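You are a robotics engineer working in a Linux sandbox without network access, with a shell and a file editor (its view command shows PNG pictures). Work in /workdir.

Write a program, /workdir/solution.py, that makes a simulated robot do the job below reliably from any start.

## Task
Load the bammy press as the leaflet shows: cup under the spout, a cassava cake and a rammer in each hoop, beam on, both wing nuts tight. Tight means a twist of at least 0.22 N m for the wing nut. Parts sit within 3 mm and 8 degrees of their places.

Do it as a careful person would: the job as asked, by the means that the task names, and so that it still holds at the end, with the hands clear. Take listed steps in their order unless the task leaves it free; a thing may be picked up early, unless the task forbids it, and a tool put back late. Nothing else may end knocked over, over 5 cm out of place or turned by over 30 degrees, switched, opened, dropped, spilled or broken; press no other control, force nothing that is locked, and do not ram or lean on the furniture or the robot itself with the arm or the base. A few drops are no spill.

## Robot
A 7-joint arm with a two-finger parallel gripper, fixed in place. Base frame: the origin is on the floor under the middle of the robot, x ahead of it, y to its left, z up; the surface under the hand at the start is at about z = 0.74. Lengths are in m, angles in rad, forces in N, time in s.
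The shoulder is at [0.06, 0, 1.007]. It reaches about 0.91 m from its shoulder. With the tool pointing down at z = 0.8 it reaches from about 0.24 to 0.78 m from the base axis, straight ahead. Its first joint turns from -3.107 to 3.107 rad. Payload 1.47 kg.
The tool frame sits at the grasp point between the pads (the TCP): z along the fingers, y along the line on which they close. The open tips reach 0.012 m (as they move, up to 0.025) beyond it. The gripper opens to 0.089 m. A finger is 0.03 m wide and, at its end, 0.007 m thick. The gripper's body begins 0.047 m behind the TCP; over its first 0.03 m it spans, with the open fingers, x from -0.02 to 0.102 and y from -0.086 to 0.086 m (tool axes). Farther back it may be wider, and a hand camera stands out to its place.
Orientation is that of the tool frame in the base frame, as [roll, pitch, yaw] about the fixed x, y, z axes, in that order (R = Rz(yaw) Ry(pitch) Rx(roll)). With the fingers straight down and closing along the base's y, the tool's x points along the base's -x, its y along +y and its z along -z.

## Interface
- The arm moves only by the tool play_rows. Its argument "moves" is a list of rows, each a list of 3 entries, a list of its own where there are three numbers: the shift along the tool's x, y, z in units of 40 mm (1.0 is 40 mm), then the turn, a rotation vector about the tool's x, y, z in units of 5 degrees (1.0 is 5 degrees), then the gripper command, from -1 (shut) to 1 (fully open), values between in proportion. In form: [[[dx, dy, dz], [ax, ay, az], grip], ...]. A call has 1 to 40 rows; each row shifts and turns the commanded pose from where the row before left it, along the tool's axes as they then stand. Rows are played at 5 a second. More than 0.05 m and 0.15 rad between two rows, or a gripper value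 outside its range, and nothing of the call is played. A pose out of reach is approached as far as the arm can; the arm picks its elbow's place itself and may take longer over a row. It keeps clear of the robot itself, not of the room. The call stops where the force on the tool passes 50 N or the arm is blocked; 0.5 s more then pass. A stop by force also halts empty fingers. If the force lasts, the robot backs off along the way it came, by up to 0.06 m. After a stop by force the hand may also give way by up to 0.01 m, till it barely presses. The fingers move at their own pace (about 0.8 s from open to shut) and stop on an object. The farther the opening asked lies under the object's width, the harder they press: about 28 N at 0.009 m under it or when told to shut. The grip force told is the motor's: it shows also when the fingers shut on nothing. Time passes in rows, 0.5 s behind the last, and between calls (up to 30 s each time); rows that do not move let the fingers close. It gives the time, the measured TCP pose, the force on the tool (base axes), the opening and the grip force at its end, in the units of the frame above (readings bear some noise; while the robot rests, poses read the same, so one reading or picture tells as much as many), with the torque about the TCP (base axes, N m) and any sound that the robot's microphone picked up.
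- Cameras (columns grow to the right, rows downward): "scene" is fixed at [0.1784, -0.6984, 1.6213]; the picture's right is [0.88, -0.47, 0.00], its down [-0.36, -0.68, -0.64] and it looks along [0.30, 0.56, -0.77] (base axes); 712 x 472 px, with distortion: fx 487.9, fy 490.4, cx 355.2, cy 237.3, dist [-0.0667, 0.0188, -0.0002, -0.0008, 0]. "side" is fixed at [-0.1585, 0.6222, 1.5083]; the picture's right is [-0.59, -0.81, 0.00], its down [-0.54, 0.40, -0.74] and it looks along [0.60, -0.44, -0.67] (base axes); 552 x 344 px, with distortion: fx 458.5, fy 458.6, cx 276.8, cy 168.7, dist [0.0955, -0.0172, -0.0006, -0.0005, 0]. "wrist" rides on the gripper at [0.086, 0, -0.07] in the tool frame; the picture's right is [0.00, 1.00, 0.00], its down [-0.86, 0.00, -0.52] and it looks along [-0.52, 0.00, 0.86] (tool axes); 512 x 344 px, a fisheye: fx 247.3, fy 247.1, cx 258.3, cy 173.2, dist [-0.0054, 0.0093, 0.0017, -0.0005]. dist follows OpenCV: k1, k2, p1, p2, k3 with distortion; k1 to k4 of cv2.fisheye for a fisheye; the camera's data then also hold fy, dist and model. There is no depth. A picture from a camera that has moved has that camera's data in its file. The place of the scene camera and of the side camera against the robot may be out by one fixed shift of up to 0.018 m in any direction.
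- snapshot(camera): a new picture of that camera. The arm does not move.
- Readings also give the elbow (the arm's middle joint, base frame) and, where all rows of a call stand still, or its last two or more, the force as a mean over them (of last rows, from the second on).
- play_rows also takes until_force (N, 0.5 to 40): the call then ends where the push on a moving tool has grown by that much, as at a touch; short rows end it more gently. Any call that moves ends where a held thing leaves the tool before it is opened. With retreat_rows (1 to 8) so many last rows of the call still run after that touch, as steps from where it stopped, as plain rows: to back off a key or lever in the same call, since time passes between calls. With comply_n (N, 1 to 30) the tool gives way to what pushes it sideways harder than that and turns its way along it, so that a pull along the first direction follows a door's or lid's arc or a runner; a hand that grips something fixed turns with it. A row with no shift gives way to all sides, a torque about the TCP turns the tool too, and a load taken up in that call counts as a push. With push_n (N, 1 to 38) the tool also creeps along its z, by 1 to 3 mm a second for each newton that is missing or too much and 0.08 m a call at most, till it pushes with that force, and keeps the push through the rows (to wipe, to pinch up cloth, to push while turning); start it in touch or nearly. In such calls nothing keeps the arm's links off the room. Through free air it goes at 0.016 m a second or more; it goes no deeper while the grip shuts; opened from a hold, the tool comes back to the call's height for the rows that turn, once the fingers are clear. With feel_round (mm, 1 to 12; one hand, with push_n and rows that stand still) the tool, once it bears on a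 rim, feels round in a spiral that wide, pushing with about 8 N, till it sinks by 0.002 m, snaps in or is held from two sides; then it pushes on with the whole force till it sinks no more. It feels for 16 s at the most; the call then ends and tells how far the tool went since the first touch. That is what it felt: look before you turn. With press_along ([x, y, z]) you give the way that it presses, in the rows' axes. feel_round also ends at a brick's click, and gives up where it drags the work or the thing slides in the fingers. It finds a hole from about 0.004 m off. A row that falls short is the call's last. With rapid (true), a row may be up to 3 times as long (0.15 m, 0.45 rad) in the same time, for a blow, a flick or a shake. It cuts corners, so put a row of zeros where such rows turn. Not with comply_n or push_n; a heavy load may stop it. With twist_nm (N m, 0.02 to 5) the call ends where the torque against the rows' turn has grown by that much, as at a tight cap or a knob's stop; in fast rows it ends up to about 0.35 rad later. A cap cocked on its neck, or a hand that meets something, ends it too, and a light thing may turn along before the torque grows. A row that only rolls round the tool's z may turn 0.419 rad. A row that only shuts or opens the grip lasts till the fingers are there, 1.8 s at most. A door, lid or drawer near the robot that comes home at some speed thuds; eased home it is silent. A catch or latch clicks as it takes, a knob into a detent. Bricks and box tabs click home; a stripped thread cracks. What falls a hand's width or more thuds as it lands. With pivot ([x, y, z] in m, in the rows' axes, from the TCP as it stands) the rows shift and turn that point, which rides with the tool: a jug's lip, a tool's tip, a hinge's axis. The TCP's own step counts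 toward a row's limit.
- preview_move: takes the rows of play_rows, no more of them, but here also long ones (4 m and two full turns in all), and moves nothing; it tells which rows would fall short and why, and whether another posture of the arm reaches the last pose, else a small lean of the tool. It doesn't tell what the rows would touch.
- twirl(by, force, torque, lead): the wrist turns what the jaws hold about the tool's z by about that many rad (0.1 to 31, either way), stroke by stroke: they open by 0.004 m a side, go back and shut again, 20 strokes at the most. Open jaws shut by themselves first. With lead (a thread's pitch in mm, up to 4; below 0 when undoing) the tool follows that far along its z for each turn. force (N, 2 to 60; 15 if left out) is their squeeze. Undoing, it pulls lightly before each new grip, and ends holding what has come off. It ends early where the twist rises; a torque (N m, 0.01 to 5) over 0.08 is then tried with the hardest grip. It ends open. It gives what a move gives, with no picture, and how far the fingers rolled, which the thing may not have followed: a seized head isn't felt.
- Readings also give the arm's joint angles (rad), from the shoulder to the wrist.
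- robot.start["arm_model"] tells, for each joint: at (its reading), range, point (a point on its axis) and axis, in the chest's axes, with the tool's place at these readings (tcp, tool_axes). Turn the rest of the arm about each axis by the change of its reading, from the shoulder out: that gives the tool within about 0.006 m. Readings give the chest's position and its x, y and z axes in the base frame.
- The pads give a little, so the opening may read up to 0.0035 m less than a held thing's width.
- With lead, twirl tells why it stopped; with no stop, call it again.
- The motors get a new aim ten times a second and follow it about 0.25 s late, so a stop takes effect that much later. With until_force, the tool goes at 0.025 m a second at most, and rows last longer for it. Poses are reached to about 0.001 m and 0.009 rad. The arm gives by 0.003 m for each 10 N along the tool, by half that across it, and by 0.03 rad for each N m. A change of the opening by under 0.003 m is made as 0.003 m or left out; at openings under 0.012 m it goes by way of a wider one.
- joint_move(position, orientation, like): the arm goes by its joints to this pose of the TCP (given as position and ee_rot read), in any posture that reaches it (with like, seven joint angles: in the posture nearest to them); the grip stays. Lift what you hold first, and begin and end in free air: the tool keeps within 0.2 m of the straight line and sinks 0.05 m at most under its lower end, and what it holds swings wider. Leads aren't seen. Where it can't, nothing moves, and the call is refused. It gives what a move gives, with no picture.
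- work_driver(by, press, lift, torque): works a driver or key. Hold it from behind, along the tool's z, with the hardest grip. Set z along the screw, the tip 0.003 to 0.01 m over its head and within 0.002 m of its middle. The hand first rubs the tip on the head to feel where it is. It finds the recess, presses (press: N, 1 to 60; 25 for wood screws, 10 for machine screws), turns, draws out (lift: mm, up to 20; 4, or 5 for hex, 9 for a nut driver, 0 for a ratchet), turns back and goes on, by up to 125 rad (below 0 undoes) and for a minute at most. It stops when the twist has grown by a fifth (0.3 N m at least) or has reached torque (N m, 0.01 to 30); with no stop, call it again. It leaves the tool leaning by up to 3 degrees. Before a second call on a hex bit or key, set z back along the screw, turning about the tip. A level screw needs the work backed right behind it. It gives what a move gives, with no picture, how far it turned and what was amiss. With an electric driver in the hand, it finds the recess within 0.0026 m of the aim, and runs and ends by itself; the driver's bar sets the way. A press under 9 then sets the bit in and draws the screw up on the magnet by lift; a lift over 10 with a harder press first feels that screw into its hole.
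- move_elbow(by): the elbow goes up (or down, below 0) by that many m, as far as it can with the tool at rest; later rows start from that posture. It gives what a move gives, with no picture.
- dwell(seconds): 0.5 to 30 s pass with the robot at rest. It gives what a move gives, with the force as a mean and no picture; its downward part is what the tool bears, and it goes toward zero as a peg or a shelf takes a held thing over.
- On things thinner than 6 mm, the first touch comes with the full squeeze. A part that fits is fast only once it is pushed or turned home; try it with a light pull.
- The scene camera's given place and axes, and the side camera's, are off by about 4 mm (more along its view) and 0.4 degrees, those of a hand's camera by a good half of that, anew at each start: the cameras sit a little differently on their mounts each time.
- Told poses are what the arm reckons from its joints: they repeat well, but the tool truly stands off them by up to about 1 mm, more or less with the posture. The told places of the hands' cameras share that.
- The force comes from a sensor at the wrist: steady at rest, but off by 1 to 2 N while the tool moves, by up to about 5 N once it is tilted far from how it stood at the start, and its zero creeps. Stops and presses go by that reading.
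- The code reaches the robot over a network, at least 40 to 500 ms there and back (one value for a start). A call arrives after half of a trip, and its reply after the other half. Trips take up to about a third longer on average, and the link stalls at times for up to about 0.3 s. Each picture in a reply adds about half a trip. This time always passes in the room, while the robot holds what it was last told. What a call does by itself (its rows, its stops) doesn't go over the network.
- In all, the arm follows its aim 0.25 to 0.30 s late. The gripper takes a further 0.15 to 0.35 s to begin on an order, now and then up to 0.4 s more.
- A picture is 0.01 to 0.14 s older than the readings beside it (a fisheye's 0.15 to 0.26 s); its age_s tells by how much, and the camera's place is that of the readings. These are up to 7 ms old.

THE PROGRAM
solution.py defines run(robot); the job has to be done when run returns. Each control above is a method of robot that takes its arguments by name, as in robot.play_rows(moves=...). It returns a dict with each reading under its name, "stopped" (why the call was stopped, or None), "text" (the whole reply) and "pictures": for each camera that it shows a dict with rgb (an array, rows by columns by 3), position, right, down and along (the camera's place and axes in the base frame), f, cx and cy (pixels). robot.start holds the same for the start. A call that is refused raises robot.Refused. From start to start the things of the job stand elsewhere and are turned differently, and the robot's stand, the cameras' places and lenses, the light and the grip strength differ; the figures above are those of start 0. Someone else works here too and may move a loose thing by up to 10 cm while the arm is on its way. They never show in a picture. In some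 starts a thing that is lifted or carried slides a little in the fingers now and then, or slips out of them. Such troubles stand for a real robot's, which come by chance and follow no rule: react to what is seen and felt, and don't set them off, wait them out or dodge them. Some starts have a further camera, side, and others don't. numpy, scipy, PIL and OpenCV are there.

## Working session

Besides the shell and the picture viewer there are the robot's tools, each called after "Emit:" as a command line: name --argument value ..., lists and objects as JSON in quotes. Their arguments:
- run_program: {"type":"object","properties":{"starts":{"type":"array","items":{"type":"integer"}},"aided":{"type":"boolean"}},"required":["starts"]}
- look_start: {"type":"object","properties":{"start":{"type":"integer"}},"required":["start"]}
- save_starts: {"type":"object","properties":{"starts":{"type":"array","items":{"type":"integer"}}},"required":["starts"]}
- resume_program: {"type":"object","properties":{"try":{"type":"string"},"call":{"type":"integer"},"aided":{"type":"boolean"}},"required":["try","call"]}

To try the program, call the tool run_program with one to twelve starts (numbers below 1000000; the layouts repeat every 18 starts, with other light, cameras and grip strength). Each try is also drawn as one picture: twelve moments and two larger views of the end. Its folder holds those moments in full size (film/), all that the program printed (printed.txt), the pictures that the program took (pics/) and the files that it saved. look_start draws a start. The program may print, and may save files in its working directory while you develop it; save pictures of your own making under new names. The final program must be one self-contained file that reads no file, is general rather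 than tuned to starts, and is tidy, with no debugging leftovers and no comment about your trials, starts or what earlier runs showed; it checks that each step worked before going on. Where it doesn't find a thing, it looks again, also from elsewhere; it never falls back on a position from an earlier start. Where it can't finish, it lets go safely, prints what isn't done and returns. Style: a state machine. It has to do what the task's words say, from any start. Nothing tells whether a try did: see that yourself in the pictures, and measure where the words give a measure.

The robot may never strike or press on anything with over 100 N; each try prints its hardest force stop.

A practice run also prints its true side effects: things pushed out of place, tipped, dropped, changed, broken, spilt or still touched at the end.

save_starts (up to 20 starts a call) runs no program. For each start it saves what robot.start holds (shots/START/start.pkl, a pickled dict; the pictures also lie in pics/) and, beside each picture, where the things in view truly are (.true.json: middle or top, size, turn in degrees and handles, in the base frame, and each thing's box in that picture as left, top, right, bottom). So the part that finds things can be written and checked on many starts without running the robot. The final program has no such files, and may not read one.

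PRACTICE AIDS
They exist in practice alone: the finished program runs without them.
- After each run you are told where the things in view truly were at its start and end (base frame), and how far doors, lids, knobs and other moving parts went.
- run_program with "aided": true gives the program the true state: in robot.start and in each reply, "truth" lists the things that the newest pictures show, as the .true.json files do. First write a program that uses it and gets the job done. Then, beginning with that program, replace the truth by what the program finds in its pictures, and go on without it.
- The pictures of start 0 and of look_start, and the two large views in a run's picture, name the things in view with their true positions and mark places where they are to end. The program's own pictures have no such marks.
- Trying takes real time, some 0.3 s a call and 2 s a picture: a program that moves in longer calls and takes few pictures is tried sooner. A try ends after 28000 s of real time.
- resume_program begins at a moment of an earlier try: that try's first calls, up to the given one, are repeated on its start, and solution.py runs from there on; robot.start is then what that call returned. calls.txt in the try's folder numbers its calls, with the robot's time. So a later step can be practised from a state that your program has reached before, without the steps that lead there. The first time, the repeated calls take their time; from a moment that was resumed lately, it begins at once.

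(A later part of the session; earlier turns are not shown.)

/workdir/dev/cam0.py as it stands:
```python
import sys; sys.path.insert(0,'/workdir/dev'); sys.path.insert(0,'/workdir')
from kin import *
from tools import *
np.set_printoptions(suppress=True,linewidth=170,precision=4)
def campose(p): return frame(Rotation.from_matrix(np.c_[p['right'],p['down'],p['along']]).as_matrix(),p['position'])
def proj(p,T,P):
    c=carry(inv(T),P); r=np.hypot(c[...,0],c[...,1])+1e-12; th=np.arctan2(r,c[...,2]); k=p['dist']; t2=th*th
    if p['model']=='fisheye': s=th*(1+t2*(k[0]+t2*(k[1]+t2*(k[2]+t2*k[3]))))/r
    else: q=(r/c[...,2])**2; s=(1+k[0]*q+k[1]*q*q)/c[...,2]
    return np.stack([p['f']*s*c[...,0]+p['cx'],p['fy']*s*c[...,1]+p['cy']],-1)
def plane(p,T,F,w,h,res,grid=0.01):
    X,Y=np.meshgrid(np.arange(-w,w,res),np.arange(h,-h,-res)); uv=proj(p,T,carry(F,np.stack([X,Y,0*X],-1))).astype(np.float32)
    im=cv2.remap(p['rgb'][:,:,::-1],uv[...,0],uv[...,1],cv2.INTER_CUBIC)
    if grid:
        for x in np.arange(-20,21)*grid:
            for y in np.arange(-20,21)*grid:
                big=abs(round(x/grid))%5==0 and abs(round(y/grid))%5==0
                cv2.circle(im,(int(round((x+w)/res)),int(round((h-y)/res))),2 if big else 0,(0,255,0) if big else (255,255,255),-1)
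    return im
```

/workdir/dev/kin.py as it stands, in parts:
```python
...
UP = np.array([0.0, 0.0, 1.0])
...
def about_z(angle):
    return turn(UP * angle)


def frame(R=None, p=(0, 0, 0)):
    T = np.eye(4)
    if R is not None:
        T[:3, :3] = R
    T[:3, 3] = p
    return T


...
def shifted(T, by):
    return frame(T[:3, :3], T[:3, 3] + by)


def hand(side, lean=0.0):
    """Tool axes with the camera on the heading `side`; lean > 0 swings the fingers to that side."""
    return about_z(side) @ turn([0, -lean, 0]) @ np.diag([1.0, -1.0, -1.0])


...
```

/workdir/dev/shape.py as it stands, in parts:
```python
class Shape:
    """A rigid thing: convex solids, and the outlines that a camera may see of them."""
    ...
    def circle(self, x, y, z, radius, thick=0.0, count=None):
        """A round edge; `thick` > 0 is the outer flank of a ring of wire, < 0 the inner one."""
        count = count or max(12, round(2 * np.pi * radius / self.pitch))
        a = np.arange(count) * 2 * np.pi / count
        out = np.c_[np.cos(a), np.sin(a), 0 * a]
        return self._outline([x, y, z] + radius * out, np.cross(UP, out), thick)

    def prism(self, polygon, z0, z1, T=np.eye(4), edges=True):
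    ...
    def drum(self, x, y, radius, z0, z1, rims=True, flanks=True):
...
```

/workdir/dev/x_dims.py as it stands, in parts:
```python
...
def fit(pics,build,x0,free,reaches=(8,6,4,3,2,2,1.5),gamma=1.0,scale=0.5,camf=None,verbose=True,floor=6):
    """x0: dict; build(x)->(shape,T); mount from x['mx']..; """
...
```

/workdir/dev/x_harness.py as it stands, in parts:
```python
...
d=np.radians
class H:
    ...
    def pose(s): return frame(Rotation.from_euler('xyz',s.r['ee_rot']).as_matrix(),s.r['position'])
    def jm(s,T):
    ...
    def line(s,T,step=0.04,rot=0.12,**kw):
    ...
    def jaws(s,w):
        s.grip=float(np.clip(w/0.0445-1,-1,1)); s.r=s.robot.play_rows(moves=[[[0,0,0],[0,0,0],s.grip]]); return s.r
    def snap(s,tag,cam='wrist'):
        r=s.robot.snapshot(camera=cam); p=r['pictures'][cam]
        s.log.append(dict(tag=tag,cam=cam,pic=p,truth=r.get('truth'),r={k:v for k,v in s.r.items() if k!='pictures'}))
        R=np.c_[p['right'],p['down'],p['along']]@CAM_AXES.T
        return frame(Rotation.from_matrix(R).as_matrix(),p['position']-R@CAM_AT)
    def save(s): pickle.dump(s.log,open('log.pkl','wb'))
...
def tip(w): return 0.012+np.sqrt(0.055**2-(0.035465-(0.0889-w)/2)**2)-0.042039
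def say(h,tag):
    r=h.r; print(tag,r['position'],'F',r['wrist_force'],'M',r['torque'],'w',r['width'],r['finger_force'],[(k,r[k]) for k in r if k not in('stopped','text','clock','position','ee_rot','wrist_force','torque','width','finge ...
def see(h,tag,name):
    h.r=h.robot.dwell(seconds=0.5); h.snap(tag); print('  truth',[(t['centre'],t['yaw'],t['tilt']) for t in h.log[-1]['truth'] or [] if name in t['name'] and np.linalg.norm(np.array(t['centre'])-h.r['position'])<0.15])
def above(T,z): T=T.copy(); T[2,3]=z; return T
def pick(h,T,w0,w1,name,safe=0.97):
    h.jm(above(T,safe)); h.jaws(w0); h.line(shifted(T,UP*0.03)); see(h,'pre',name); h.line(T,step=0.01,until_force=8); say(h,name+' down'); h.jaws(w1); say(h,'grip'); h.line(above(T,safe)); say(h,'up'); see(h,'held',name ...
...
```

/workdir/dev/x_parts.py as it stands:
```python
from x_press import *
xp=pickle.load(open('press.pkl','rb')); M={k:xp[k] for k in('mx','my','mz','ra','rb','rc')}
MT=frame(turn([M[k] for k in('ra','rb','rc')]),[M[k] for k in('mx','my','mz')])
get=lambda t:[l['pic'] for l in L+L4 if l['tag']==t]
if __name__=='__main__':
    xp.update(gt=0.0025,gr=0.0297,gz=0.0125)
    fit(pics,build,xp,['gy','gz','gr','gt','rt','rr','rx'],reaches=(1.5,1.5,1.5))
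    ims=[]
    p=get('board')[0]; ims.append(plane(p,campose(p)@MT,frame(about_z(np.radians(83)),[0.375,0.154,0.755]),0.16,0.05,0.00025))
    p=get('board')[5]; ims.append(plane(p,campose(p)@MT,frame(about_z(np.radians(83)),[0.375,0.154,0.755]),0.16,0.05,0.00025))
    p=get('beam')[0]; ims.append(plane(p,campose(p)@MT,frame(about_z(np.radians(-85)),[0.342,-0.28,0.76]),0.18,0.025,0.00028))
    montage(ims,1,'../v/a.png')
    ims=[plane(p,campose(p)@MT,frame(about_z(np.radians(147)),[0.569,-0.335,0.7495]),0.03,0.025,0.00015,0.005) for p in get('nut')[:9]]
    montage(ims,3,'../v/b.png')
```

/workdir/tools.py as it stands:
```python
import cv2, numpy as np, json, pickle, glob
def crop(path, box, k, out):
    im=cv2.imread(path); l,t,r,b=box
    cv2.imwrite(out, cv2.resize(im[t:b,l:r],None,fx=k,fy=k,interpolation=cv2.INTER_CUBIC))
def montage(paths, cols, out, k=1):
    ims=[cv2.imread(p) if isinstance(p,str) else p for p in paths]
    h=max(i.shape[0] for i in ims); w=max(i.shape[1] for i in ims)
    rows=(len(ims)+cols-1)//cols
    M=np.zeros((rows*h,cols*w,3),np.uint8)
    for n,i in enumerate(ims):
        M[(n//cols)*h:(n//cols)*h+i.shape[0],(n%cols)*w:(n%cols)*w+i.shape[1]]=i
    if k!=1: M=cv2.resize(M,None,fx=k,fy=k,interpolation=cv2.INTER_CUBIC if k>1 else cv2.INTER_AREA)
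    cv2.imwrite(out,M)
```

```bash
cd /workdir && cat dev/x_press.py dev/x_parts2.py dev/x_model0.py; tail -30 runs/007_start0/printed.txt; tail -5 runs/007_start0/calls.txt; ls runs/007_start0 runs/007_start0/pics
```

```text
from x_dims import *
L=pickle.load(open('/workdir/runs/005_start0/log.pkl','rb')); L4=pickle.load(open('/workdir/runs/004_start0/log.pkl','rb'))
pics=[l['pic'] for l in L if l['tag'] in('press','rod')]+[L4[i]['pic'] for i in (0,6,7,8,9,11,12,13)]
def build(x):
    S=Shape(); S.line=lambda a,b,radius=0.0,count=None,f=S.line: f(a,b,radius,14)
    S.box(-x['pl'],x['pl'],x['pf'],x['pb'],0,x['pt']); S.box(-x['bl'],x['bl'],-x['bw'],x['bw'],x['pt'],x['bt'])
    for s in (-1,1):
        S.box(s*x['q0'],s*x['q1'],-x['qw'],x['qw'],x['pt'],x['qt'])
        S.drum(s*x['rx'],0,x['rr'],x['bt'],x['rt'],rims=False); S.circle(s*x['rx'],0,x['rt'],x['rr'],count=12)
        for y in (x['s0'],x['s1']): S.circle(s*x['sx'],y,x['pt']+0.001,x['sr'],count=12)
    S.circle(0,x['gy'],x['gz'],x['gr'],x['gt'],40).circle(0,x['gy'],x['gz'],x['gr'],-x['gt'],40)
    return S,frame(about_z(x['yaw']),[x['x'],x['y'],x['z']])
x=dict(x=0.5446,y=0,z=0.74,yaw=-np.pi/2+0.004,pl=.17,pf=-.1,pb=.045,pt=.008,bl=.15,bw=.03,bt=.054,q0=.152,q1=.168,qw=.021,qt=.135,rx=.125,rr=.004,rt=.16,gy=-.061,gz=.011,gr=.0295,gt=.0025,sx=.16,s0=-.09,s1=.035,sr=.004)
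if __name__=='__main__':
    K=[k for k in x if k!='z']
    x,dr=fit(pics,build,x,K+['mx','my','mz','ra','rb','rc'],reaches=(8,8,6,6,4,4,3,2,2,1.5))
    x,dr=fit(pics,build,x,K+['z','mx','my','mz','ra','rb','rc'],reaches=(2,2,1.5))
    pickle.dump(x,open('/workdir/dev/press.pkl','wb'))
    montage([dr(i,2) for i in (1,6,11,12)],2,'/workdir/v/a.png')
    fit(pics,build,x,K+['z','mx','my','mz','ra','rb','rc','df','dfy','k1','dcx','dcy'],reaches=(2,2,1.5))
    fit(pics,build,x,K+['z','mx','my','mz','ra','rb','rc'],reaches=(2,2,1.5),gamma=2.2)
from x_parts import *
def fixed(n=12):
    S=Shape(); S.line=lambda a,b,radius=0.0,count=None,f=S.line: f(a,b,radius,count or n); S.circle=lambda x,y,z,r,thick=0.0,count=None,f=S.circle: f(x,y,z,r,thick,count or 40); return S
PO=lambda x:frame(about_z(x.get('yaw',0)),[x['x'],x['y'],x['z']])
ims=[]
def go(tag,b,x,hold=('z',),**k):
    x=dict(x); K=[k for k in x if k not in hold]; x.update(M); print(tag,end=': '); x,dr=fit(get(tag),b,x,K,**k); return x,dr
def board(x):
    S=fixed(30); S.box(-x['l'],x['l'],-x['w'],x['w'],0,x['h'])
    for s in(-1,1): S.circle(s*x['hx'],0,x['h'],x['hr'],count=16)
    for s in(-1,0,1): S.circle(s*x['sx'],0,x['sh'],x['si']).circle(s*x['sx'],0,x['sh'],x['so'])
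    return S,PO(x)
x,dr=go('board',board,dict(x=.3605,y=.156,z=.7403,yaw=np.radians(83.4),l=.145,w=.029,h=.014,hx=.125,hr=.005,sx=.07,sh=.019,si=.0255,so=.029),reaches=(5,4,3,2,2,1.5,1.5)); ims+=[dr(5,2.5)]
def beam(x):
    S=fixed(30); S.box(-x['l'],x['l'],-x['w'],x['w'],0,x['h'])
    for s in(-1,1): S.circle(s*x['hx'],0,x['h'],x['hr'],count=16)
    return S,PO(x)
x,dr=go('beam',beam,dict(x=.342,y=-.28,z=.7403,yaw=np.radians(-84.7),l=.168,w=.015,h=.02,hx=.125,hr=.005))
def hoop(x):
    S=fixed(); S.drum(0,0,x['r'],0,x['z1']-0.002,rims=False); S.circle(0,0,0,x['r']); S.circle(0,0,x['z1'],x['R'],x['t']).circle(0,0,x['z1'],x['R'],-x['t'])
    return S,PO(x)
x,dr=go('hoop',hoop,dict(x=.471,y=.543,z=.7403,r=.0235,z1=.0345,R=.023,t=.0015),reaches=(3,3,2,2,1.5,1.5)); ims+=[dr(i,4) for i in (0,1,4,5)]
def cake(x):
    S=fixed(6); S.drum(0,0,x['r'],0.002,x['z1']-0.002,rims=False); S.circle(0,0,x['z0'],x['r0']); S.circle(0,0,x['z1'],x['r1'])
    return S,PO(x)
x,dr=go('cake',cake,dict(x=.355,y=.454,z=.7403,r=.0205,z0=0,r0=.02,z1=.019,r1=.02),reaches=(5,3,2,2,1.5,1.5)); ims+=[dr(i,4) for i in (0,1,4,5)]
def rammer(x):
    S=fixed(6); S.drum(0,0,x['r'],0,x['z1']); S.drum(0,0,x['r1'],x['z1'],x['z2'])
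    return S,PO(x)
x,dr=go('rammer',rammer,dict(x=.552,y=-.496,z=.7403,r=.0205,z1=.01,r1=.011,z2=.036),reaches=(5,4,3,2,2,1.5,1.5)); ims+=[dr(i,4) for i in (0,2)]
def nut(x):
    S=fixed(4); S.drum(0,0,x['r'],0,x['h']); S.circle(0,0,0,x['b0'],count=16).circle(0,0,x['h'],x['b1'],count=16)
    for s in(-1,1):
        poly=[(.008,x['z0']),(x['x1'],x['z1']),(x['x2'],x['z2']),(x['x3'],x['z3']),(x['x4'],x['z4']),(.008,x['z5'])]
        S.prism(poly,-x['t'],x['t'],frame(np.array([[s,0,0],[0,0,-s],[0,1,0.]])))
    return S,frame(about_z(x['yaw'])@turn([np.pi/2,0,0])@about_z(x['roll']),[x['x'],x['y'],x['z']])
c=np.array([0.569,-0.335,0])+about_z(np.radians(147))@[0.0012,0.0115,0]
x,dr=go('nut',nut,dict(x=c[0],y=c[1],z=.7495,yaw=np.radians(147),roll=0,r=.009,h=.012,b0=.005,b1=.004,z0=.0025,x1=.0155,z1=.006,x2=.023,z2=.0155,x3=.022,z3=.0225,x4=.015,z4=.023,z5=.012,t=.0015),hold=(),reaches=(4,3,2,2,1.5,1.5)); ims+=[dr(i,5,10) for i in (2,5)]
montage(ims[1:],4,'../v/a.png')
cv2.imwrite('../v/b.png',ims[0])
def cup(x):
    S=fixed(); S.drum(0,0,x['r'],0,x['z1']-0.002,rims=False); S.circle(0,0,0,x['r']); S.circle(0,0,x['z1'],x['R'],x['t']).circle(0,0,x['z1'],x['R'],-x['t'])
    return S,PO(x)
x=dict(x=.65,y=-.112,z=.7403,r=.0245,z1=.0385,R=.024,t=.0015); K=[k for k in x if k!='z']; x.update(M)
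fit([L[i]['pic'] for i in (0,1,2,3,8,9,13,14)]+get('cup'),cup,x,K,reaches=(2,2,1.5,1.5))
START0={'arm_model': {'at': [1.15349, -0.45396, -0.51365, 2.02388, -0.21782, 1.52088, -2.44695], 'range': [[-3.05433, 3.05433], [-2.02458, 2.05949], [-3.05433, 3.05433], [-0.05236, 3.15905], [-3.05433, 3.05433], [-1.65806, 3.10669], [-3.05433, 3.05433]], 'point': [[0.06, 0.0, 0.0], [0.06, 0.0, 0.0], [0.0079, -0.1175, 0.2633], [0.0482, -0.0904, 0.2834], [0.3245, 0.1184, 0.3418], [0.3245, 0.1184, 0.3418], [0.3828, 0.167, 0.2448]], 'axis': [[0.0, 0.0, 1.0], [-0.9142, 0.4053, 0.0], [-0.1777, -0.4009, 0.8987], [-0.6172, 0.7567, 0.2155], [0.7669, 0.6398, -0.05], [-0.6406, 0.7679, -0.0004], [0.0002, -0.0004, -1.0]], 'slides': [False, False, False, False, False, False, False], 'tcp': [0.3829, 0.1669, 0.095], 'tool_axes': [[-1.0, -0.0006, -0.0002], [-0.0006, 1.0, -0.0004], [0.0002, -0.0004, -1.0]]}, 'chest position': [-0.0, -0.0, 1.0069]}
cake 0.0395 [0.3545, 0.4533, 0.7741] F [0.0, 0.1, 0.2] M [-0.02, 0.0, 0.01] w 0.0395 0.9 [('mean force', [-0.15, 0.03, 0.11])]
cake 0.039 [0.3544, 0.4535, 0.7732] F [0.0, 0.1, 0.4] M [-0.01, 0.01, 0.01] w 0.0387 1.0 [('mean force', [0.16, 0.16, 0.21])]
cake 0.0385 [0.3546, 0.4534, 0.7736] F [-0.1, -0.1, 0.4] M [0.02, -0.02, 0.0] w 0.0387 0.0 [('mean force', [0.1, 0.18, 0.3]), ('stopped in row 1', 'the held thing left the tool; the commanded pose is now the measured one')]
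cake 0.038 [0.3542, 0.4536, 0.7738] F [-0.1, 0.3, 0.9] M [-0.04, -0.01, -0.01] w 0.0385 1.5 [('mean force', [0.09, 0.22, 0.56])]
cake 0.0375 [0.3542, 0.4536, 0.7739] F [0.2, 0.2, 0.6] M [-0.03, 0.03, -0.01] w 0.038 1.5 [('mean force', [0.11, 0.17, 0.43])]
cake 0.037 [0.3547, 0.4538, 0.7742] F [0.2, 0.2, 0.9] M [-0.03, 0.02, -0.01] w 0.0377 1.9 [('mean force', [0.07, 0.17, 0.53])]
cake 0.036 [0.3546, 0.4538, 0.7734] F [0.1, 0.0, 0.4] M [-0.01, 0.02, 0.0] w 0.0372 2.1 [('mean force', [0.15, 0.17, 0.48])]
up [0.3552, 0.4528, 0.7935] F [-0.1, 0.2, -0.1] M [-0.03, -0.02, -0.01] w 0.0369 1.9 []
  truth [([0.355, 0.453, 0.77], 115.0, 0)]
  truth [([0.569, -0.335, 0.749], 147.0, 90)]
nut down [0.5733, -0.3293, 0.7665] F [0.1, 0.5, 0.3] M [-0.06, -0.01, 0.01] w 0.0595 0.0 []
grip [0.5733, -0.3293, 0.7669] F [0.0, 0.4, 0.6] M [-0.04, 0.01, 0.01] w 0.046 27.2 [('mean force', [0.01, 0.49, 0.48])]
up [0.5733, -0.3292, 0.9004] F [0.1, 0.2, 0.0] M [-0.03, 0.0, 0.0] w 0.046 27.5 []
  truth [([0.569, -0.335, 0.882], 147.0, 90)]
nut axis [ 0.2405 -0.2432  0.9397] finger low [ 0.5089 -0.4589  0.7424]
  truth [([0.51, -0.46, 0.868], 45.0, 20)]
set [0.5002, -0.4503, 0.7672] F [-0.4, 1.6, 0.3] M [-0.11, 0.03, -0.12] w 0.046 27.7 []
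  truth [([0.438, -0.374, 0.749], 147.0, 90), ([0.51, -0.46, 0.754], 45.0, 20)]
  truth [([0.438, -0.374, 0.749], 147.0, 90), ([0.507, -0.458, 0.751], 46.0, 0)]
  truth [([0.438, -0.374, 0.749], 147.0, 90), ([0.507, -0.458, 0.751], 46.0, 0)]
  truth [([0.438, -0.374, 0.749], 147.0, 90), ([0.507, -0.458, 0.751], 46.0, 0)]
152 202.7 s dwell
153 202.9 s snapshot
154 205.6 s joint_move
155 206.8 s dwell
156 206.9 s snapshot
runs/007_start0:
calls.txt
film
film.png
log.pkl
pics
printed.txt
solution.py

runs/007_start0/pics:
125_wrist.json
125_wrist.png
149_wrist.json
149_wrist.png
159_wrist.json
159_wrist.png
164_wrist.json
164_wrist.png
168_wrist.json
168_wrist.png
172_wrist.json
172_wrist.png
173_scene.json
173_scene.png
176_wrist.json
176_wrist.png
181_wrist.json
181_wrist.png
185_wrist.json
185_wrist.png
```

View /workdir/start0/pics/000_scene.png

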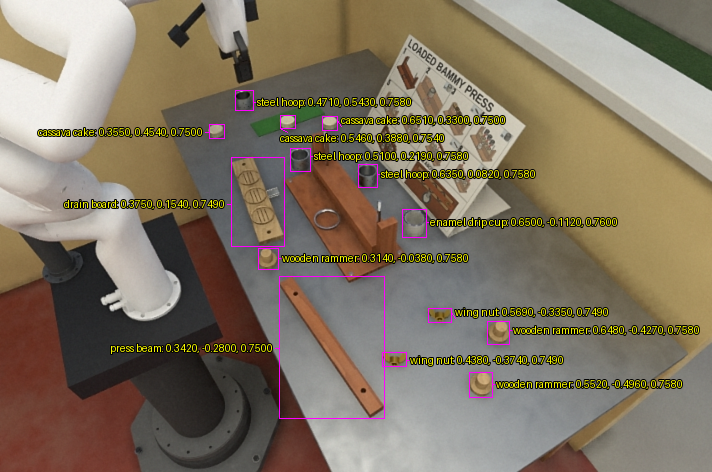

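```bash
cd /workdir/dev && cat x_parts.py && cat > x_nut.py <<'E'
from x_dims import *
L=pickle.load(open('/workdir/runs/007_start0/log.pkl','rb'))
xp=pickle.load(open('press.pkl','rb')); M={k:xp[k] for k in ('mx','my','mz','ra','rb','rc')}; print(xp)
def nut(x):
    S=Shape(0.002); S.drum(0,0,.0092,0,.012); S.circle(0,0,0,.0048,count=16).circle(0,0,.012,.004,count=16)
    for s in(-1,1):
        S.prism(np.array([(8,2),(17,6),(23,15.2),(22,22.2),(15,22.6),(8,12)])/1000,-.0022,.0022,frame(np.array([[s,0,0],[0,0,-s],[0,1,0.]])))
    return S,frame(about_z(x['yaw']),[x['x'],x['y'],x['z']])
pics=[l['pic'] for l in L if l['tag']=='upright']
x,dr=fit(pics,nut,dict(x=.507,y=-.458,z=.74,yaw=np.radians(46),**M),['x','y','z','yaw'],reaches=(5,4,3,2,2,1.5,1.5))
montage([dr(0,5),dr(1,5)],2,'../v/a.png')
E
python x_nut.py
```

```text
from x_press import *
xp=pickle.load(open('press.pkl','rb')); M={k:xp[k] for k in('mx','my','mz','ra','rb','rc')}
MT=frame(turn([M[k] for k in('ra','rb','rc')]),[M[k] for k in('mx','my','mz')])
get=lambda t:[l['pic'] for l in L+L4 if l['tag']==t]
if __name__=='__main__':
    xp.update(gt=0.0025,gr=0.0297,gz=0.0125)
    fit(pics,build,xp,['gy','gz','gr','gt','rt','rr','rx'],reaches=(1.5,1.5,1.5))
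    ims=[]
    p=get('board')[0]; ims.append(plane(p,campose(p)@MT,frame(about_z(np.radians(83)),[0.375,0.154,0.755]),0.16,0.05,0.00025))
    p=get('board')[5]; ims.append(plane(p,campose(p)@MT,frame(about_z(np.radians(83)),[0.375,0.154,0.755]),0.16,0.05,0.00025))
    p=get('beam')[0]; ims.append(plane(p,campose(p)@MT,frame(about_z(np.radians(-85)),[0.342,-0.28,0.76]),0.18,0.025,0.00028))
    montage(ims,1,'../v/a.png')
    ims=[plane(p,campose(p)@MT,frame(about_z(np.radians(147)),[0.569,-0.335,0.7495]),0.03,0.025,0.00015,0.005) for p in get('nut')[:9]]
    montage(ims,3,'../v/b.png')
{'x': np.float64(0.543927486730529), 'y': np.float64(0.0011325727751017474), 'z': np.float64(0.7407288209547463), 'yaw': np.float64(-1.5703633030420756), 'pl': np.float64(0.174539532539336), 'pf': np.float64(-0.09963403777403876), 'pb': np.float64(0.04491829608748045), 'pt': np.float64(0.01011226780606982), 'bl': np.float64(0.14957768245434624), 'bw': np.float64(0.029552471768560143), 'bt': np.float64(0.055916462689733264), 'q0': np.float64(0.15086809696705428), 'q1': np.float64(0.1675134551555173), 'qw': np.float64(0.01951886250329407), 'qt': np.float64(0.12703800600335519), 'rx': np.float64(0.1250436344571265), 'rr': np.float64(0.0038923540568755756), 'rt': np.float64(0.15780722945866507), 'gy': np.float64(-0.062058432356951354), 'gz': np.float64(0.01210780133605601), 'gr': np.float64(0.0297623344275372), 'gt': np.float64(-4.553711749195975e-08), 'sx': np.float64(0.1633685924529265), 's0': np.float64(-0.0881764685520317), 's1': np.float64(0.03391518060074763), 'sr': np.float64(0.004224131019384211), 'mx': np.float64(-0.002364432280719073), 'my': np.float64(0.0016085141426776031), 'mz': np.float64(-0.002191566541995519), 'ra': np.float64(-0.00044275107533182847), 'rb': np.float64(-0.001082617825032781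), 'rc': np.float64(-0.0020137118630579776)}
rms 0.241 inl 0.592 med 0.247 x=506.00(0.04) y=-457.25(0.04) z=739.59(0.09) yaw=802.74(2.22)
```

View /workdir/v/a.png

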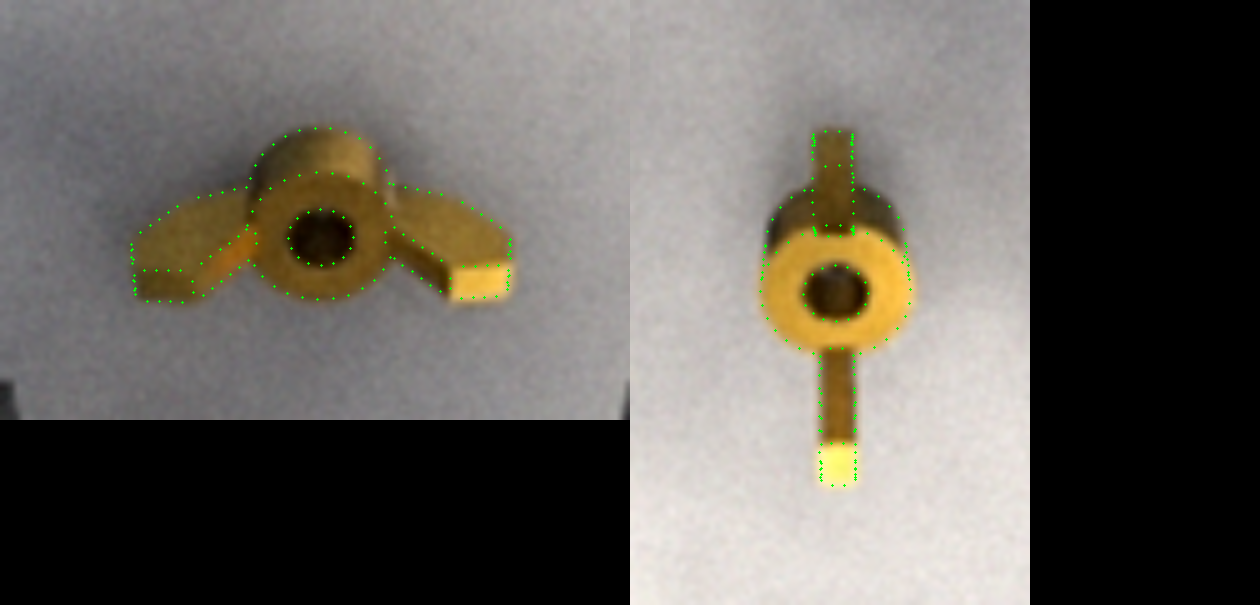

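```bash
cd /workdir && cat dev/kin.py dev/x_model0.py dev/x_harness.py > solution.py && cat >> solution.py <<'E'
def roll(h,a,**kw):
    n=int(np.ceil(abs(a)/0.3)); lead=kw.pop('lead',0)
    h.r=h.robot.play_rows(moves=[[[0,0,lead*a/2/np.pi/n/0.04],[0,0,np.degrees(a)/n/5],h.grip]]*n,**kw)
def run(robot):
    h=H(robot); h.r=robot.dwell(seconds=0.5); h.cmd=h.pose(); PX,PY=0.5450,0.0004
    T=frame(hand(d(46)),[0.5071,-0.45795,0.74+0.0130+tip(0.0044)])
    pick(h,T,0.03,0,'nut',safe=0.95)
    T=frame(hand(d(140)),[PX,PY-0.125,0.74+0.1585+0.013+tip(0.0044)])
    h.jm(above(T,0.97)); h.line(shifted(T,UP*0.008)); see(h,'hover','nut'); h.line(shifted(T,-UP*0.006),step=0.004,until_force=3); say(h,'touch %s'%T[:3,3]); see(h,'touch','nut'); print(h.r['joint angles'])
    for i in range(6):
        roll(h,np.pi/4,push_n=4); say(h,'roll'); 
    see(h,'rolled','nut');h.snap('r','scene')
    h.jaws(0.06); see(h,'rel','nut'); h.snap('r','scene')
    h.save()
E
```

```text
(no output)
```

Emit:
resume_program --try "007_start0" --call 156 --aided true

```text
start 0: the program ran to its end; ended at 240 s after 31 calls; force stops 0; side effects: none; picture: runs/008_start0/film.png
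truly, at the start (base frame, m): enamel drip cup middle [0.65, -0.112, 0.76], turned -14.0 degrees; drain board middle [0.375, 0.154, 0.749], turned 83.0 degrees; press beam middle [0.342, -0.28, 0.75], turned -85.0 degrees; steel hoop middle [0.635, 0.082, 0.758], turned 93.0 degrees; cassava cake middle [0.355, 0.454, 0.75], turned 116.0 degrees; wooden rammer middle [0.314, -0.038, 0.758], turned -180.0 degrees; steel hoop middle [0.471, 0.543, 0.758], turned 100.0 degrees; cassava cake middle [0.651, 0.33, 0.75], turned 82.0 degrees; wooden rammer middle [0.648, -0.427, 0.758], turned 45.0 degrees; steel hoop middle [0.51, 0.219, 0.758], turned -159.0 degrees; cassava cake middle [0.546, 0.388, 0.754], turned 27.0 degrees; wooden rammer middle [0.552, -0.496, 0.758], turned 163.0 degrees; wing nut middle [0.438, -0.374, 0.749], turned 147.0 degrees; wing nut middle [0.569, -0.335, 0.749], turned 147.0 degrees
truly, at the end (base frame, m): enamel drip cup middle [0.65, -0.112, 0.76], turned -14.0 degrees; drain board middle [0.531, 0.0, 0.807], turned -90.0 degrees; press beam middle [0.545, 0.0, 0.879], turned -90.0 degrees; steel hoop middle [0.635, 0.082, 0.758], turned 93.0 degrees; cassava cake middle [0.355, 0.454, 0.75], turned 115.0 degrees; wooden rammer middle [0.314, -0.038, 0.758], turned -180.0 degrees; steel hoop middle [0.546, 0.0, 0.83], turned 145.0 degrees; cassava cake middle [0.651, 0.33, 0.75], turned 82.0 degrees; wooden rammer middle [0.648, -0.427, 0.758], turned 45.0 degrees; steel hoop middle [0.51, 0.219, 0.758], turned -159.0 degrees; cassava cake middle [0.546, 0.388, 0.754], turned 27.0 degrees; wooden rammer middle [0.546, -0.001, 0.83], turned -57.0 degrees; wing nut middle [0.433, -0.367, 0.749], turned 165.0 degrees; wing nut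 middle [0.43, -0.402, 0.751], turned -87.0 degrees; leaflet middle [0.796, 0.038, 0.873], turned -89.0 degrees
  truth [([0.433, -0.367, 0.749], 165.0, 90), ([0.43, -0.402, 0.751], -87.0, 0)]
nut down [0.507, -0.458, 0.7777] F [-0.3, 0.3, 0.0] M [-0.04, -0.04, 0.0] w 0.0296 0.1 []
grip [0.507, -0.4579, 0.7777] F [-0.1, 0.1, 0.4] M [0.0, -0.01, 0.0] w 0.0 22.5 [('mean force', [-0.12, 0.13, 0.23])]
up [0.5071, -0.4581, 0.9504] F [0.0, 0.6, 0.8] M [-0.1, -0.01, -0.01] w 0.0 22.7 []
  truth []
  truth []
touch [ 0.545  -0.1246  0.936 ] [0.545, -0.1244, 0.9301] F [0.1, 0.3, 0.2] M [-0.04, 0.02, 0.0] w 0.0 22.7 []
  truth []
[-0.29, 0.138, 0.04, 1.984, -0.007, 1.019, -2.691]
roll [0.545, -0.1243, 0.9247] F [-0.2, 0.0, 0.1] M [0.02, -0.04, 0.0] w 0.0 23.1 []
roll [0.5456, -0.1257, 0.9241] F [-0.8, -1.9, 5.9] M [0.02, 0.01, 0.03] w 0.0 22.5 []
roll [0.5453, -0.1246, 0.9241] F [-1.0, 0.4, 4.1] M [0.0, -0.01, -0.02] w 0.0 22.9 []
roll [0.5449, -0.125, 0.9241] F [-0.1, -1.0, 4.4] M [0.0, 0.01, -0.01] w 0.0 22.5 []
roll [0.5446, -0.1252, 0.9243] F [-1.2, 0.0, 4.5] M [0.04, 0.02, 0.0] w 0.0 23.3 []
roll [0.5448, -0.1251, 0.9243] F [-0.3, -0.4, 3.1] M [0.0, 0.01, -0.01] w 0.0 22.9 []
  truth []
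  truth []
```

```bash
cd /workdir && python -c "
from tools import *
L=pickle.load(open('runs/008_start0/log.pkl','rb'))
print([(l['tag'],l['cam']) for l in L])
montage([l['pic']['rgb'][:,:,::-1] for l in L if l['cam']=='wrist'][:4],2,'v/a.png')
"; tail -34 runs/008_start0/calls.txt | head -12
```

```text
[('pre', 'wrist'), ('held', 'wrist'), ('hover', 'wrist'), ('touch', 'wrist'), ('rolled', 'wrist'), ('r', 'scene'), ('rel', 'wrist'), ('r', 'scene')]
154 205.9 s joint_move
155 207.1 s dwell
156 207.2 s snapshot
157 208.4 s dwell
158 209.7 s joint_move
159 211.1 s play_rows
160 212.8 s play_rows
161 213.9 s dwell
162 214.1 s snapshot
163 216.0 s play_rows
164 217.3 s play_rows
165 219.2 s play_rows
```

View /workdir/v/a.png

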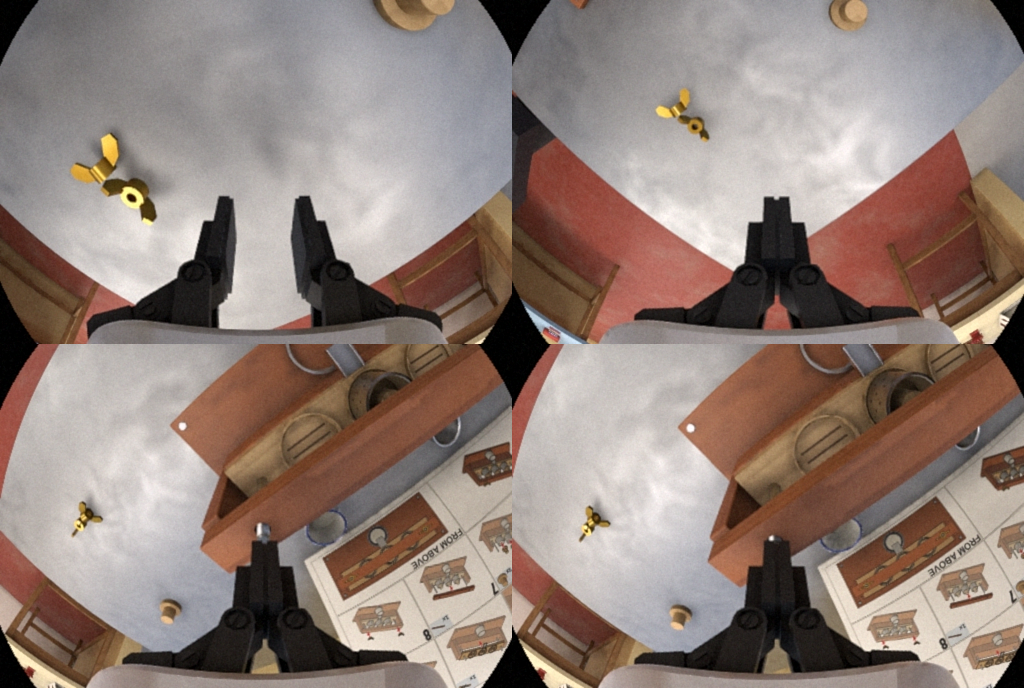

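```bash
cd /workdir/dev && sed -e "s#runs/007#runs/008#; s/=='upright'/ in('pre','held')/; s/x=.507,y=-.458,z=.74,yaw=np.radians(46)/x=.429,y=-.4015,z=.7396,yaw=np.radians(-87)/; s/\['x','y','z','yaw'\]/['x','y','yaw']/" x_nut.py > x_nut2.py && python x_nut2.py | tail -1
```

```text
rms 0.211 inl 0.662 med 0.201 x=429.35(0.06) y=-401.33(0.06) yaw=-1511.70(5.43)
```

```bash
cd /workdir && sed -i 's/T=frame(hand(d(46)),\[0.5071,-0.45795,/h.line(above(h.cmd,0.9)); T=frame(hand(-1.5117),[0.43045,-0.40203,/' solution.py && grep -n "1.5117" solution.py
```

```text
151:    h.line(above(h.cmd,0.9)); T=frame(hand(-1.5117),[0.43045,-0.40203,0.74+0.0130+tip(0.0044)])
```

Emit:
resume_program --try "008_start0" --call 162 --aided true

```text
start 0: the program ran to its end; ended at 254 s after 32 calls; force stops 0; side effects: none; picture: runs/009_start0/film.png
truly, at the start (base frame, m): enamel drip cup middle [0.65, -0.112, 0.76], turned -14.0 degrees; drain board middle [0.375, 0.154, 0.749], turned 83.0 degrees; press beam middle [0.342, -0.28, 0.75], turned -85.0 degrees; steel hoop middle [0.635, 0.082, 0.758], turned 93.0 degrees; cassava cake middle [0.355, 0.454, 0.75], turned 116.0 degrees; wooden rammer middle [0.314, -0.038, 0.758], turned -180.0 degrees; steel hoop middle [0.471, 0.543, 0.758], turned 100.0 degrees; cassava cake middle [0.651, 0.33, 0.75], turned 82.0 degrees; wooden rammer middle [0.648, -0.427, 0.758], turned 45.0 degrees; steel hoop middle [0.51, 0.219, 0.758], turned -159.0 degrees; cassava cake middle [0.546, 0.388, 0.754], turned 27.0 degrees; wooden rammer middle [0.552, -0.496, 0.758], turned 163.0 degrees; wing nut middle [0.438, -0.374, 0.749], turned 147.0 degrees; wing nut middle [0.569, -0.335, 0.749], turned 147.0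 degrees
truly, at the end (base frame, m): enamel drip cup middle [0.65, -0.112, 0.76], turned -14.0 degrees; drain board middle [0.531, 0.0, 0.807], turned -90.0 degrees; press beam middle [0.545, 0.0, 0.879], turned -90.0 degrees; steel hoop middle [0.635, 0.082, 0.758], turned 93.0 degrees; cassava cake middle [0.355, 0.454, 0.75], turned 115.0 degrees; wooden rammer middle [0.314, -0.038, 0.758], turned -180.0 degrees; steel hoop middle [0.546, 0.0, 0.83], turned 145.0 degrees; cassava cake middle [0.651, 0.33, 0.75], turned 82.0 degrees; wooden rammer middle [0.648, -0.427, 0.758], turned 45.0 degrees; steel hoop middle [0.51, 0.219, 0.758], turned -159.0 degrees; cassava cake middle [0.546, 0.388, 0.754], turned 27.0 degrees; wooden rammer middle [0.546, -0.001, 0.83], turned -57.0 degrees; wing nut middle [0.433, -0.367, 0.749], turned 165.0 degrees; wing nut middle [0.405, -0.416, 0.748], turned -46.0 degrees; leaflet middle [0.796, 0.038, 0.873], turned -89.0 degrees
  truth [([0.433, -0.367, 0.749], 165.0, 90), ([0.43, -0.402, 0.751], -87.0, 0)]
nut down [0.4304, -0.4017, 0.7775] F [-0.4, -0.1, 0.0] M [0.02, -0.06, 0.0] w 0.0296 0.0 []
grip [0.4304, -0.4017, 0.7775] F [-0.3, 0.0, 0.0] M [0.01, -0.05, 0.0] w 0.0044 25.9 [('mean force', [-0.19, -0.06, 0.04])]
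up [0.4299, -0.4013, 0.9013] F [0.3, 0.2, -0.1] M [-0.02, 0.04, -0.01] w 0.0 22.7 [('stopped in row 4', 'the held thing left the tool; the commanded pose is now the measured one')]
  truth []
  truth []
touch [ 0.545  -0.1246  0.936 ] [0.5445, -0.1245, 0.9292] F [-0.4, -0.1, -0.1] M [0.02, -0.06, 0.0] w 0.0 23.0 []
  truth []
[-0.291, 0.141, 0.042, 1.979, -0.005, 1.026, -2.688]
roll [0.545, -0.1248, 0.9242] F [-0.1, -0.5, 0.3] M [0.06, -0.02, -0.01] w 0.0 22.5 []
roll [0.5454, -0.125, 0.9241] F [-0.8, -0.6, 4.8] M [0.05, 0.0, -0.01] w 0.0 22.3 []
roll [0.5453, -0.1251, 0.9241] F [-1.5, 0.5, 4.1] M [-0.01, -0.01, -0.01] w 0.0 22.3 []
roll [0.5453, -0.1254, 0.9243] F [-1.5, -1.3, 4.4] M [0.01, 0.02, 0.0] w 0.0 22.4 []
roll [0.5449, -0.1252, 0.9243] F [-2.2, -0.6, 5.2] M [0.02, 0.03, 0.01] w 0.0 23.1 []
roll [0.5452, -0.1247, 0.9241] F [-1.8, -0.8, 5.2] M [0.01, 0.0, 0.0] w 0.0 22.7 []
  truth []
  truth []
```

```bash
cd /workdir && python -c "
from tools import *
L=pickle.load(open('runs/009_start0/log.pkl','rb'))
for l in L: print(l['tag'],[t for t in l['truth'] if 'nut' in t['name']])
montage([l['pic']['rgb'][:,:,::-1] for l in L if l['cam']=='wrist'][:2],2,'v/a.png',1.4)
"; tail -34 runs/009_start0/calls.txt | head -14
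```

```text
pre [{'name': 'wing nut', 'centre': [0.433, -0.367, 0.749], 'size': [0.046, 0.019, 0.023], 'yaw': 165.0, 'tilt': 90, 'foot_top_z': [0.733, 0.765]}, {'name': 'wing nut', 'centre': [0.43, -0.402, 0.751], 'size': [0.046, 0.019, 0.023], 'yaw': -87.0, 'tilt': 0, 'foot_top_z': [0.74, 0.763]}]
held [{'name': 'wing nut', 'centre': [0.433, -0.367, 0.749], 'size': [0.046, 0.019, 0.023], 'yaw': 165.0, 'tilt': 90, 'foot_top_z': [0.733, 0.765]}, {'name': 'wing nut', 'centre': [0.405, -0.416, 0.748], 'size': [0.046, 0.019, 0.023], 'yaw': -46.0, 'tilt': 124, 'foot_top_z': [0.734, 0.762]}]
hover [{'name': 'wing nut', 'centre': [0.433, -0.367, 0.749], 'size': [0.046, 0.019, 0.023], 'yaw': 165.0, 'tilt': 90, 'foot_top_z': [0.733, 0.765]}, {'name': 'wing nut', 'centre': [0.405, -0.416, 0.748], 'size': [0.046, 0.019, 0.023], 'yaw': -46.0, 'tilt': 124, 'foot_top_z': [0.734, 0.762]}]
touch [{'name': 'wing nut', 'centre': [0.433, -0.367, 0.749], 'size': [0.046, 0.019, 0.023], 'yaw': 165.0, 'tilt': 90, 'foot_top_z': [0.733, 0.765]}, {'name': 'wing nut', 'centre': [0.405, -0.416, 0.748], 'size': [0.046, 0.019, 0.023], 'yaw': -46.0, 'tilt': 124, 'foot_top_z': [0.734, 0.762]}]
rolled [{'name': 'wing nut', 'centre': [0.433, -0.367, 0.749], 'size': [0.046, 0.019, 0.023], 'yaw': 165.0, 'tilt': 90, 'foot_top_z': [0.733, 0.765]}, {'name': 'wing nut', 'centre': [0.405, -0.416, 0.748], 'size': [0.046, 0.019, 0.023], 'yaw': -46.0, 'tilt': 124, 'foot_top_z': [0.734, 0.762]}]
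r [{'name': 'wing nut', 'centre': [0.433, -0.367, 0.749], 'size': [0.046, 0.019, 0.023], 'yaw': 165.0, 'tilt': 90, 'foot_top_z': [0.733, 0.765]}, {'name': 'wing nut', 'centre': [0.405, -0.416, 0.748], 'size': [0.046, 0.019, 0.023], 'yaw': -46.0, 'tilt': 124, 'foot_top_z': [0.734, 0.762]}]
rel [{'name': 'wing nut', 'centre': [0.433, -0.367, 0.749], 'size': [0.046, 0.019, 0.023], 'yaw': 165.0, 'tilt': 90, 'foot_top_z': [0.733, 0.765]}, {'name': 'wing nut', 'centre': [0.405, -0.416, 0.748], 'size': [0.046, 0.019, 0.023], 'yaw': -46.0, 'tilt': 124, 'foot_top_z': [0.734, 0.762]}]
r [{'name': 'wing nut', 'centre': [0.433, -0.367, 0.749], 'size': [0.046, 0.019, 0.023], 'yaw': 165.0, 'tilt': 90, 'foot_top_z': [0.733, 0.765]}, {'name': 'wing nut', 'centre': [0.405, -0.416, 0.748], 'size': [0.046, 0.019, 0.023], 'yaw': -46.0, 'tilt': 124, 'foot_top_z': [0.734, 0.762]}]
161 213.9 s dwell
162 214.1 s snapshot
163 215.3 s dwell
164 217.1 s play_rows
165 220.5 s joint_move
166 222.2 s play_rows
167 223.6 s play_rows
168 224.8 s dwell
169 224.9 s snapshot
170 226.9 s play_rows
171 228.3 s play_rows
172 229.7 s play_rows
173 230.9 s dwell
174 231.0 s snapshot
```

View /workdir/v/a.png

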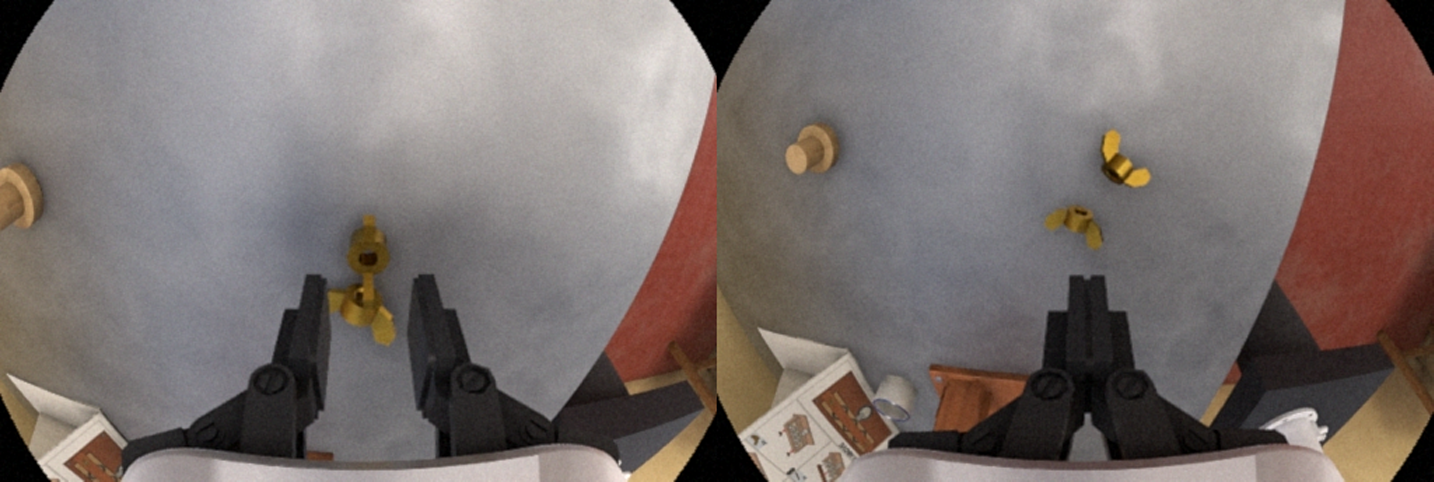

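```bash
cd /workdir && cat dev/kin.py dev/x_model0.py dev/x_harness.py > solution.py && cat >> solution.py <<'E'
def roll(h,a,**kw):
    n=int(np.ceil(abs(a)/0.3)); lead=kw.pop('lead',0)
    h.r=h.robot.play_rows(moves=[[[0,0,lead*a/2/np.pi/n/0.04],[0,0,np.degrees(a)/n/5],h.grip]]*n,**kw)
def truth(h,name):
    h.r=h.robot.dwell(seconds=0.5); h.snap('t'); return [t for t in h.log[-1]['truth'] if name in t['name']]
def run(robot):
    h=H(robot); h.r=robot.dwell(seconds=0.5); h.cmd=h.pose(); PX,PY=0.5450,0.0004; h.grip=0.03/0.0445-1
    T=frame(hand(-1.5117),[0.43045,-0.40203,0.74+0.0125+tip(0.0044)])
    h.line(T,step=0.01); h.jaws(0); say(h,'grip')
    h.line(above(T,0.97),step=0.02); say(h,'up'); print(truth(h,'nut'))
    if h.r['width']<0.002: h.save(); return
    T=frame(hand(d(140)),[PX,PY-0.125,0.74+0.1585+0.0125+tip(0.0044)])
    h.jm(above(T,0.97)); h.line(shifted(T,UP*0.008)); see(h,'hover','nut'); h.line(shifted(T,-UP*0.006),step=0.004,until_force=3); say(h,'touch %s'%T[:3,3]); see(h,'touch','nut'); print(h.r['joint angles'])
    for i in range(6):
        roll(h,np.pi/4,push_n=4); say(h,'roll'); 
    see(h,'rolled','nut');h.snap('r','scene')
    h.jaws(0.06); see(h,'rel','nut'); h.snap('r','scene')
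    h.save()
E
```

```text
(no output)
```

Emit:
resume_program --try "009_start0" --call 169 --aided true

```text
start 0: the program ran to its end; ended at 256 s after 26 calls; force stops 0; side effects: none; picture: runs/010_start0/film.png
truly, at the start (base frame, m): enamel drip cup middle [0.65, -0.112, 0.76], turned -14.0 degrees; drain board middle [0.375, 0.154, 0.749], turned 83.0 degrees; press beam middle [0.342, -0.28, 0.75], turned -85.0 degrees; steel hoop middle [0.635, 0.082, 0.758], turned 93.0 degrees; cassava cake middle [0.355, 0.454, 0.75], turned 116.0 degrees; wooden rammer middle [0.314, -0.038, 0.758], turned -180.0 degrees; steel hoop middle [0.471, 0.543, 0.758], turned 100.0 degrees; cassava cake middle [0.651, 0.33, 0.75], turned 82.0 degrees; wooden rammer middle [0.648, -0.427, 0.758], turned 45.0 degrees; steel hoop middle [0.51, 0.219, 0.758], turned -159.0 degrees; cassava cake middle [0.546, 0.388, 0.754], turned 27.0 degrees; wooden rammer middle [0.552, -0.496, 0.758], turned 163.0 degrees; wing nut middle [0.438, -0.374, 0.749], turned 147.0 degrees; wing nut middle [0.569, -0.335, 0.749], turned 147.0 degrees
truly, at the end (base frame, m): enamel drip cup middle [0.65, -0.112, 0.76], turned -14.0 degrees; drain board middle [0.531, 0.0, 0.807], turned -90.0 degrees; press beam middle [0.545, 0.0, 0.879], turned -90.0 degrees; steel hoop middle [0.635, 0.082, 0.758], turned 93.0 degrees; cassava cake middle [0.355, 0.454, 0.75], turned 115.0 degrees; wooden rammer middle [0.314, -0.038, 0.758], turned -180.0 degrees; steel hoop middle [0.546, 0.0, 0.83], turned 145.0 degrees; cassava cake middle [0.651, 0.33, 0.75], turned 82.0 degrees; wooden rammer middle [0.648, -0.427, 0.758], turned 45.0 degrees; steel hoop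 middle [0.51, 0.219, 0.758], turned -159.0 degrees; cassava cake middle [0.546, 0.388, 0.754], turned 27.0 degrees; wooden rammer middle [0.546, -0.001, 0.83], turned -57.0 degrees; wing nut middle [0.433, -0.367, 0.749], turned 165.0 degrees; wing nut middle [0.545, -0.125, 0.907], turned -130.0 degrees; leaflet middle [0.796, 0.038, 0.873], turned -89.0 degrees
grip [0.4303, -0.402, 0.7771] F [-0.2, -0.2, 0.5] M [0.04, -0.05, 0.0] w 0.0044 26.7 [('mean force', [-0.18, -0.13, 0.52])]
up [0.4308, -0.4025, 0.9705] F [0.1, 0.1, -0.2] M [-0.02, 0.0, 0.0] w 0.0044 26.2 []
[{'name': 'wing nut', 'centre': [0.433, -0.367, 0.749], 'size': [0.046, 0.019, 0.023], 'yaw': 165.0, 'tilt': 90, 'foot_top_z': [0.733, 0.765]}, {'name': 'wing nut', 'centre': [0.431, -0.402, 0.945], 'size': [0.046, 0.019, 0.023], 'yaw': -86.0, 'tilt': 0, 'foot_top_z': [0.933, 0.956]}]
  truth [([0.545, -0.125, 0.918], 140.0, 0)]
touch [ 0.545  -0.1246  0.9355] [0.5447, -0.1248, 0.9335] F [0.1, -0.1, 0.7] M [0.03, 0.05, -0.01] w 0.0044 26.2 [('stopped in row 4', "the force on the tool changed by as much as was asked; the commanded pose now lies on the row's line, as far along as the tool got")]
  truth [([0.545, -0.125, 0.908], 140.0, 0)]
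[-0.333, 0.136, 0.086, 1.977, -0.016, 1.031, -2.684]
roll [0.545, -0.1247, 0.9333] F [-1.9, 0.7, 3.9] M [0.05, -0.01, 0.03] w 0.0044 26.4 []
roll [0.5452, -0.1248, 0.9332] F [-1.3, 0.6, 3.7] M [0.02, 0.07, 0.03] w 0.0044 26.5 []
roll [0.5454, -0.1247, 0.933] F [-1.5, 0.4, 3.7] M [0.03, 0.07, 0.04] w 0.0044 26.6 []
roll [0.5453, -0.1249, 0.9329] F [-1.9, 0.3, 3.6] M [0.04, 0.01, 0.03] w 0.0044 26.1 []
roll [0.5451, -0.125, 0.9327] F [-1.8, 0.5, 3.7] M [0.03, 0.03, 0.03] w 0.0044 26.2 []
roll [0.5448, -0.125, 0.9326] F [-1.8, 0.6, 3.5] M [0.07, 0.03, 0.03] w 0.0044 26.5 []
  truth [([0.545, -0.125, 0.907], -130.0, 0)]
  truth [([0.545, -0.125, 0.907], -130.0, 0)]
```

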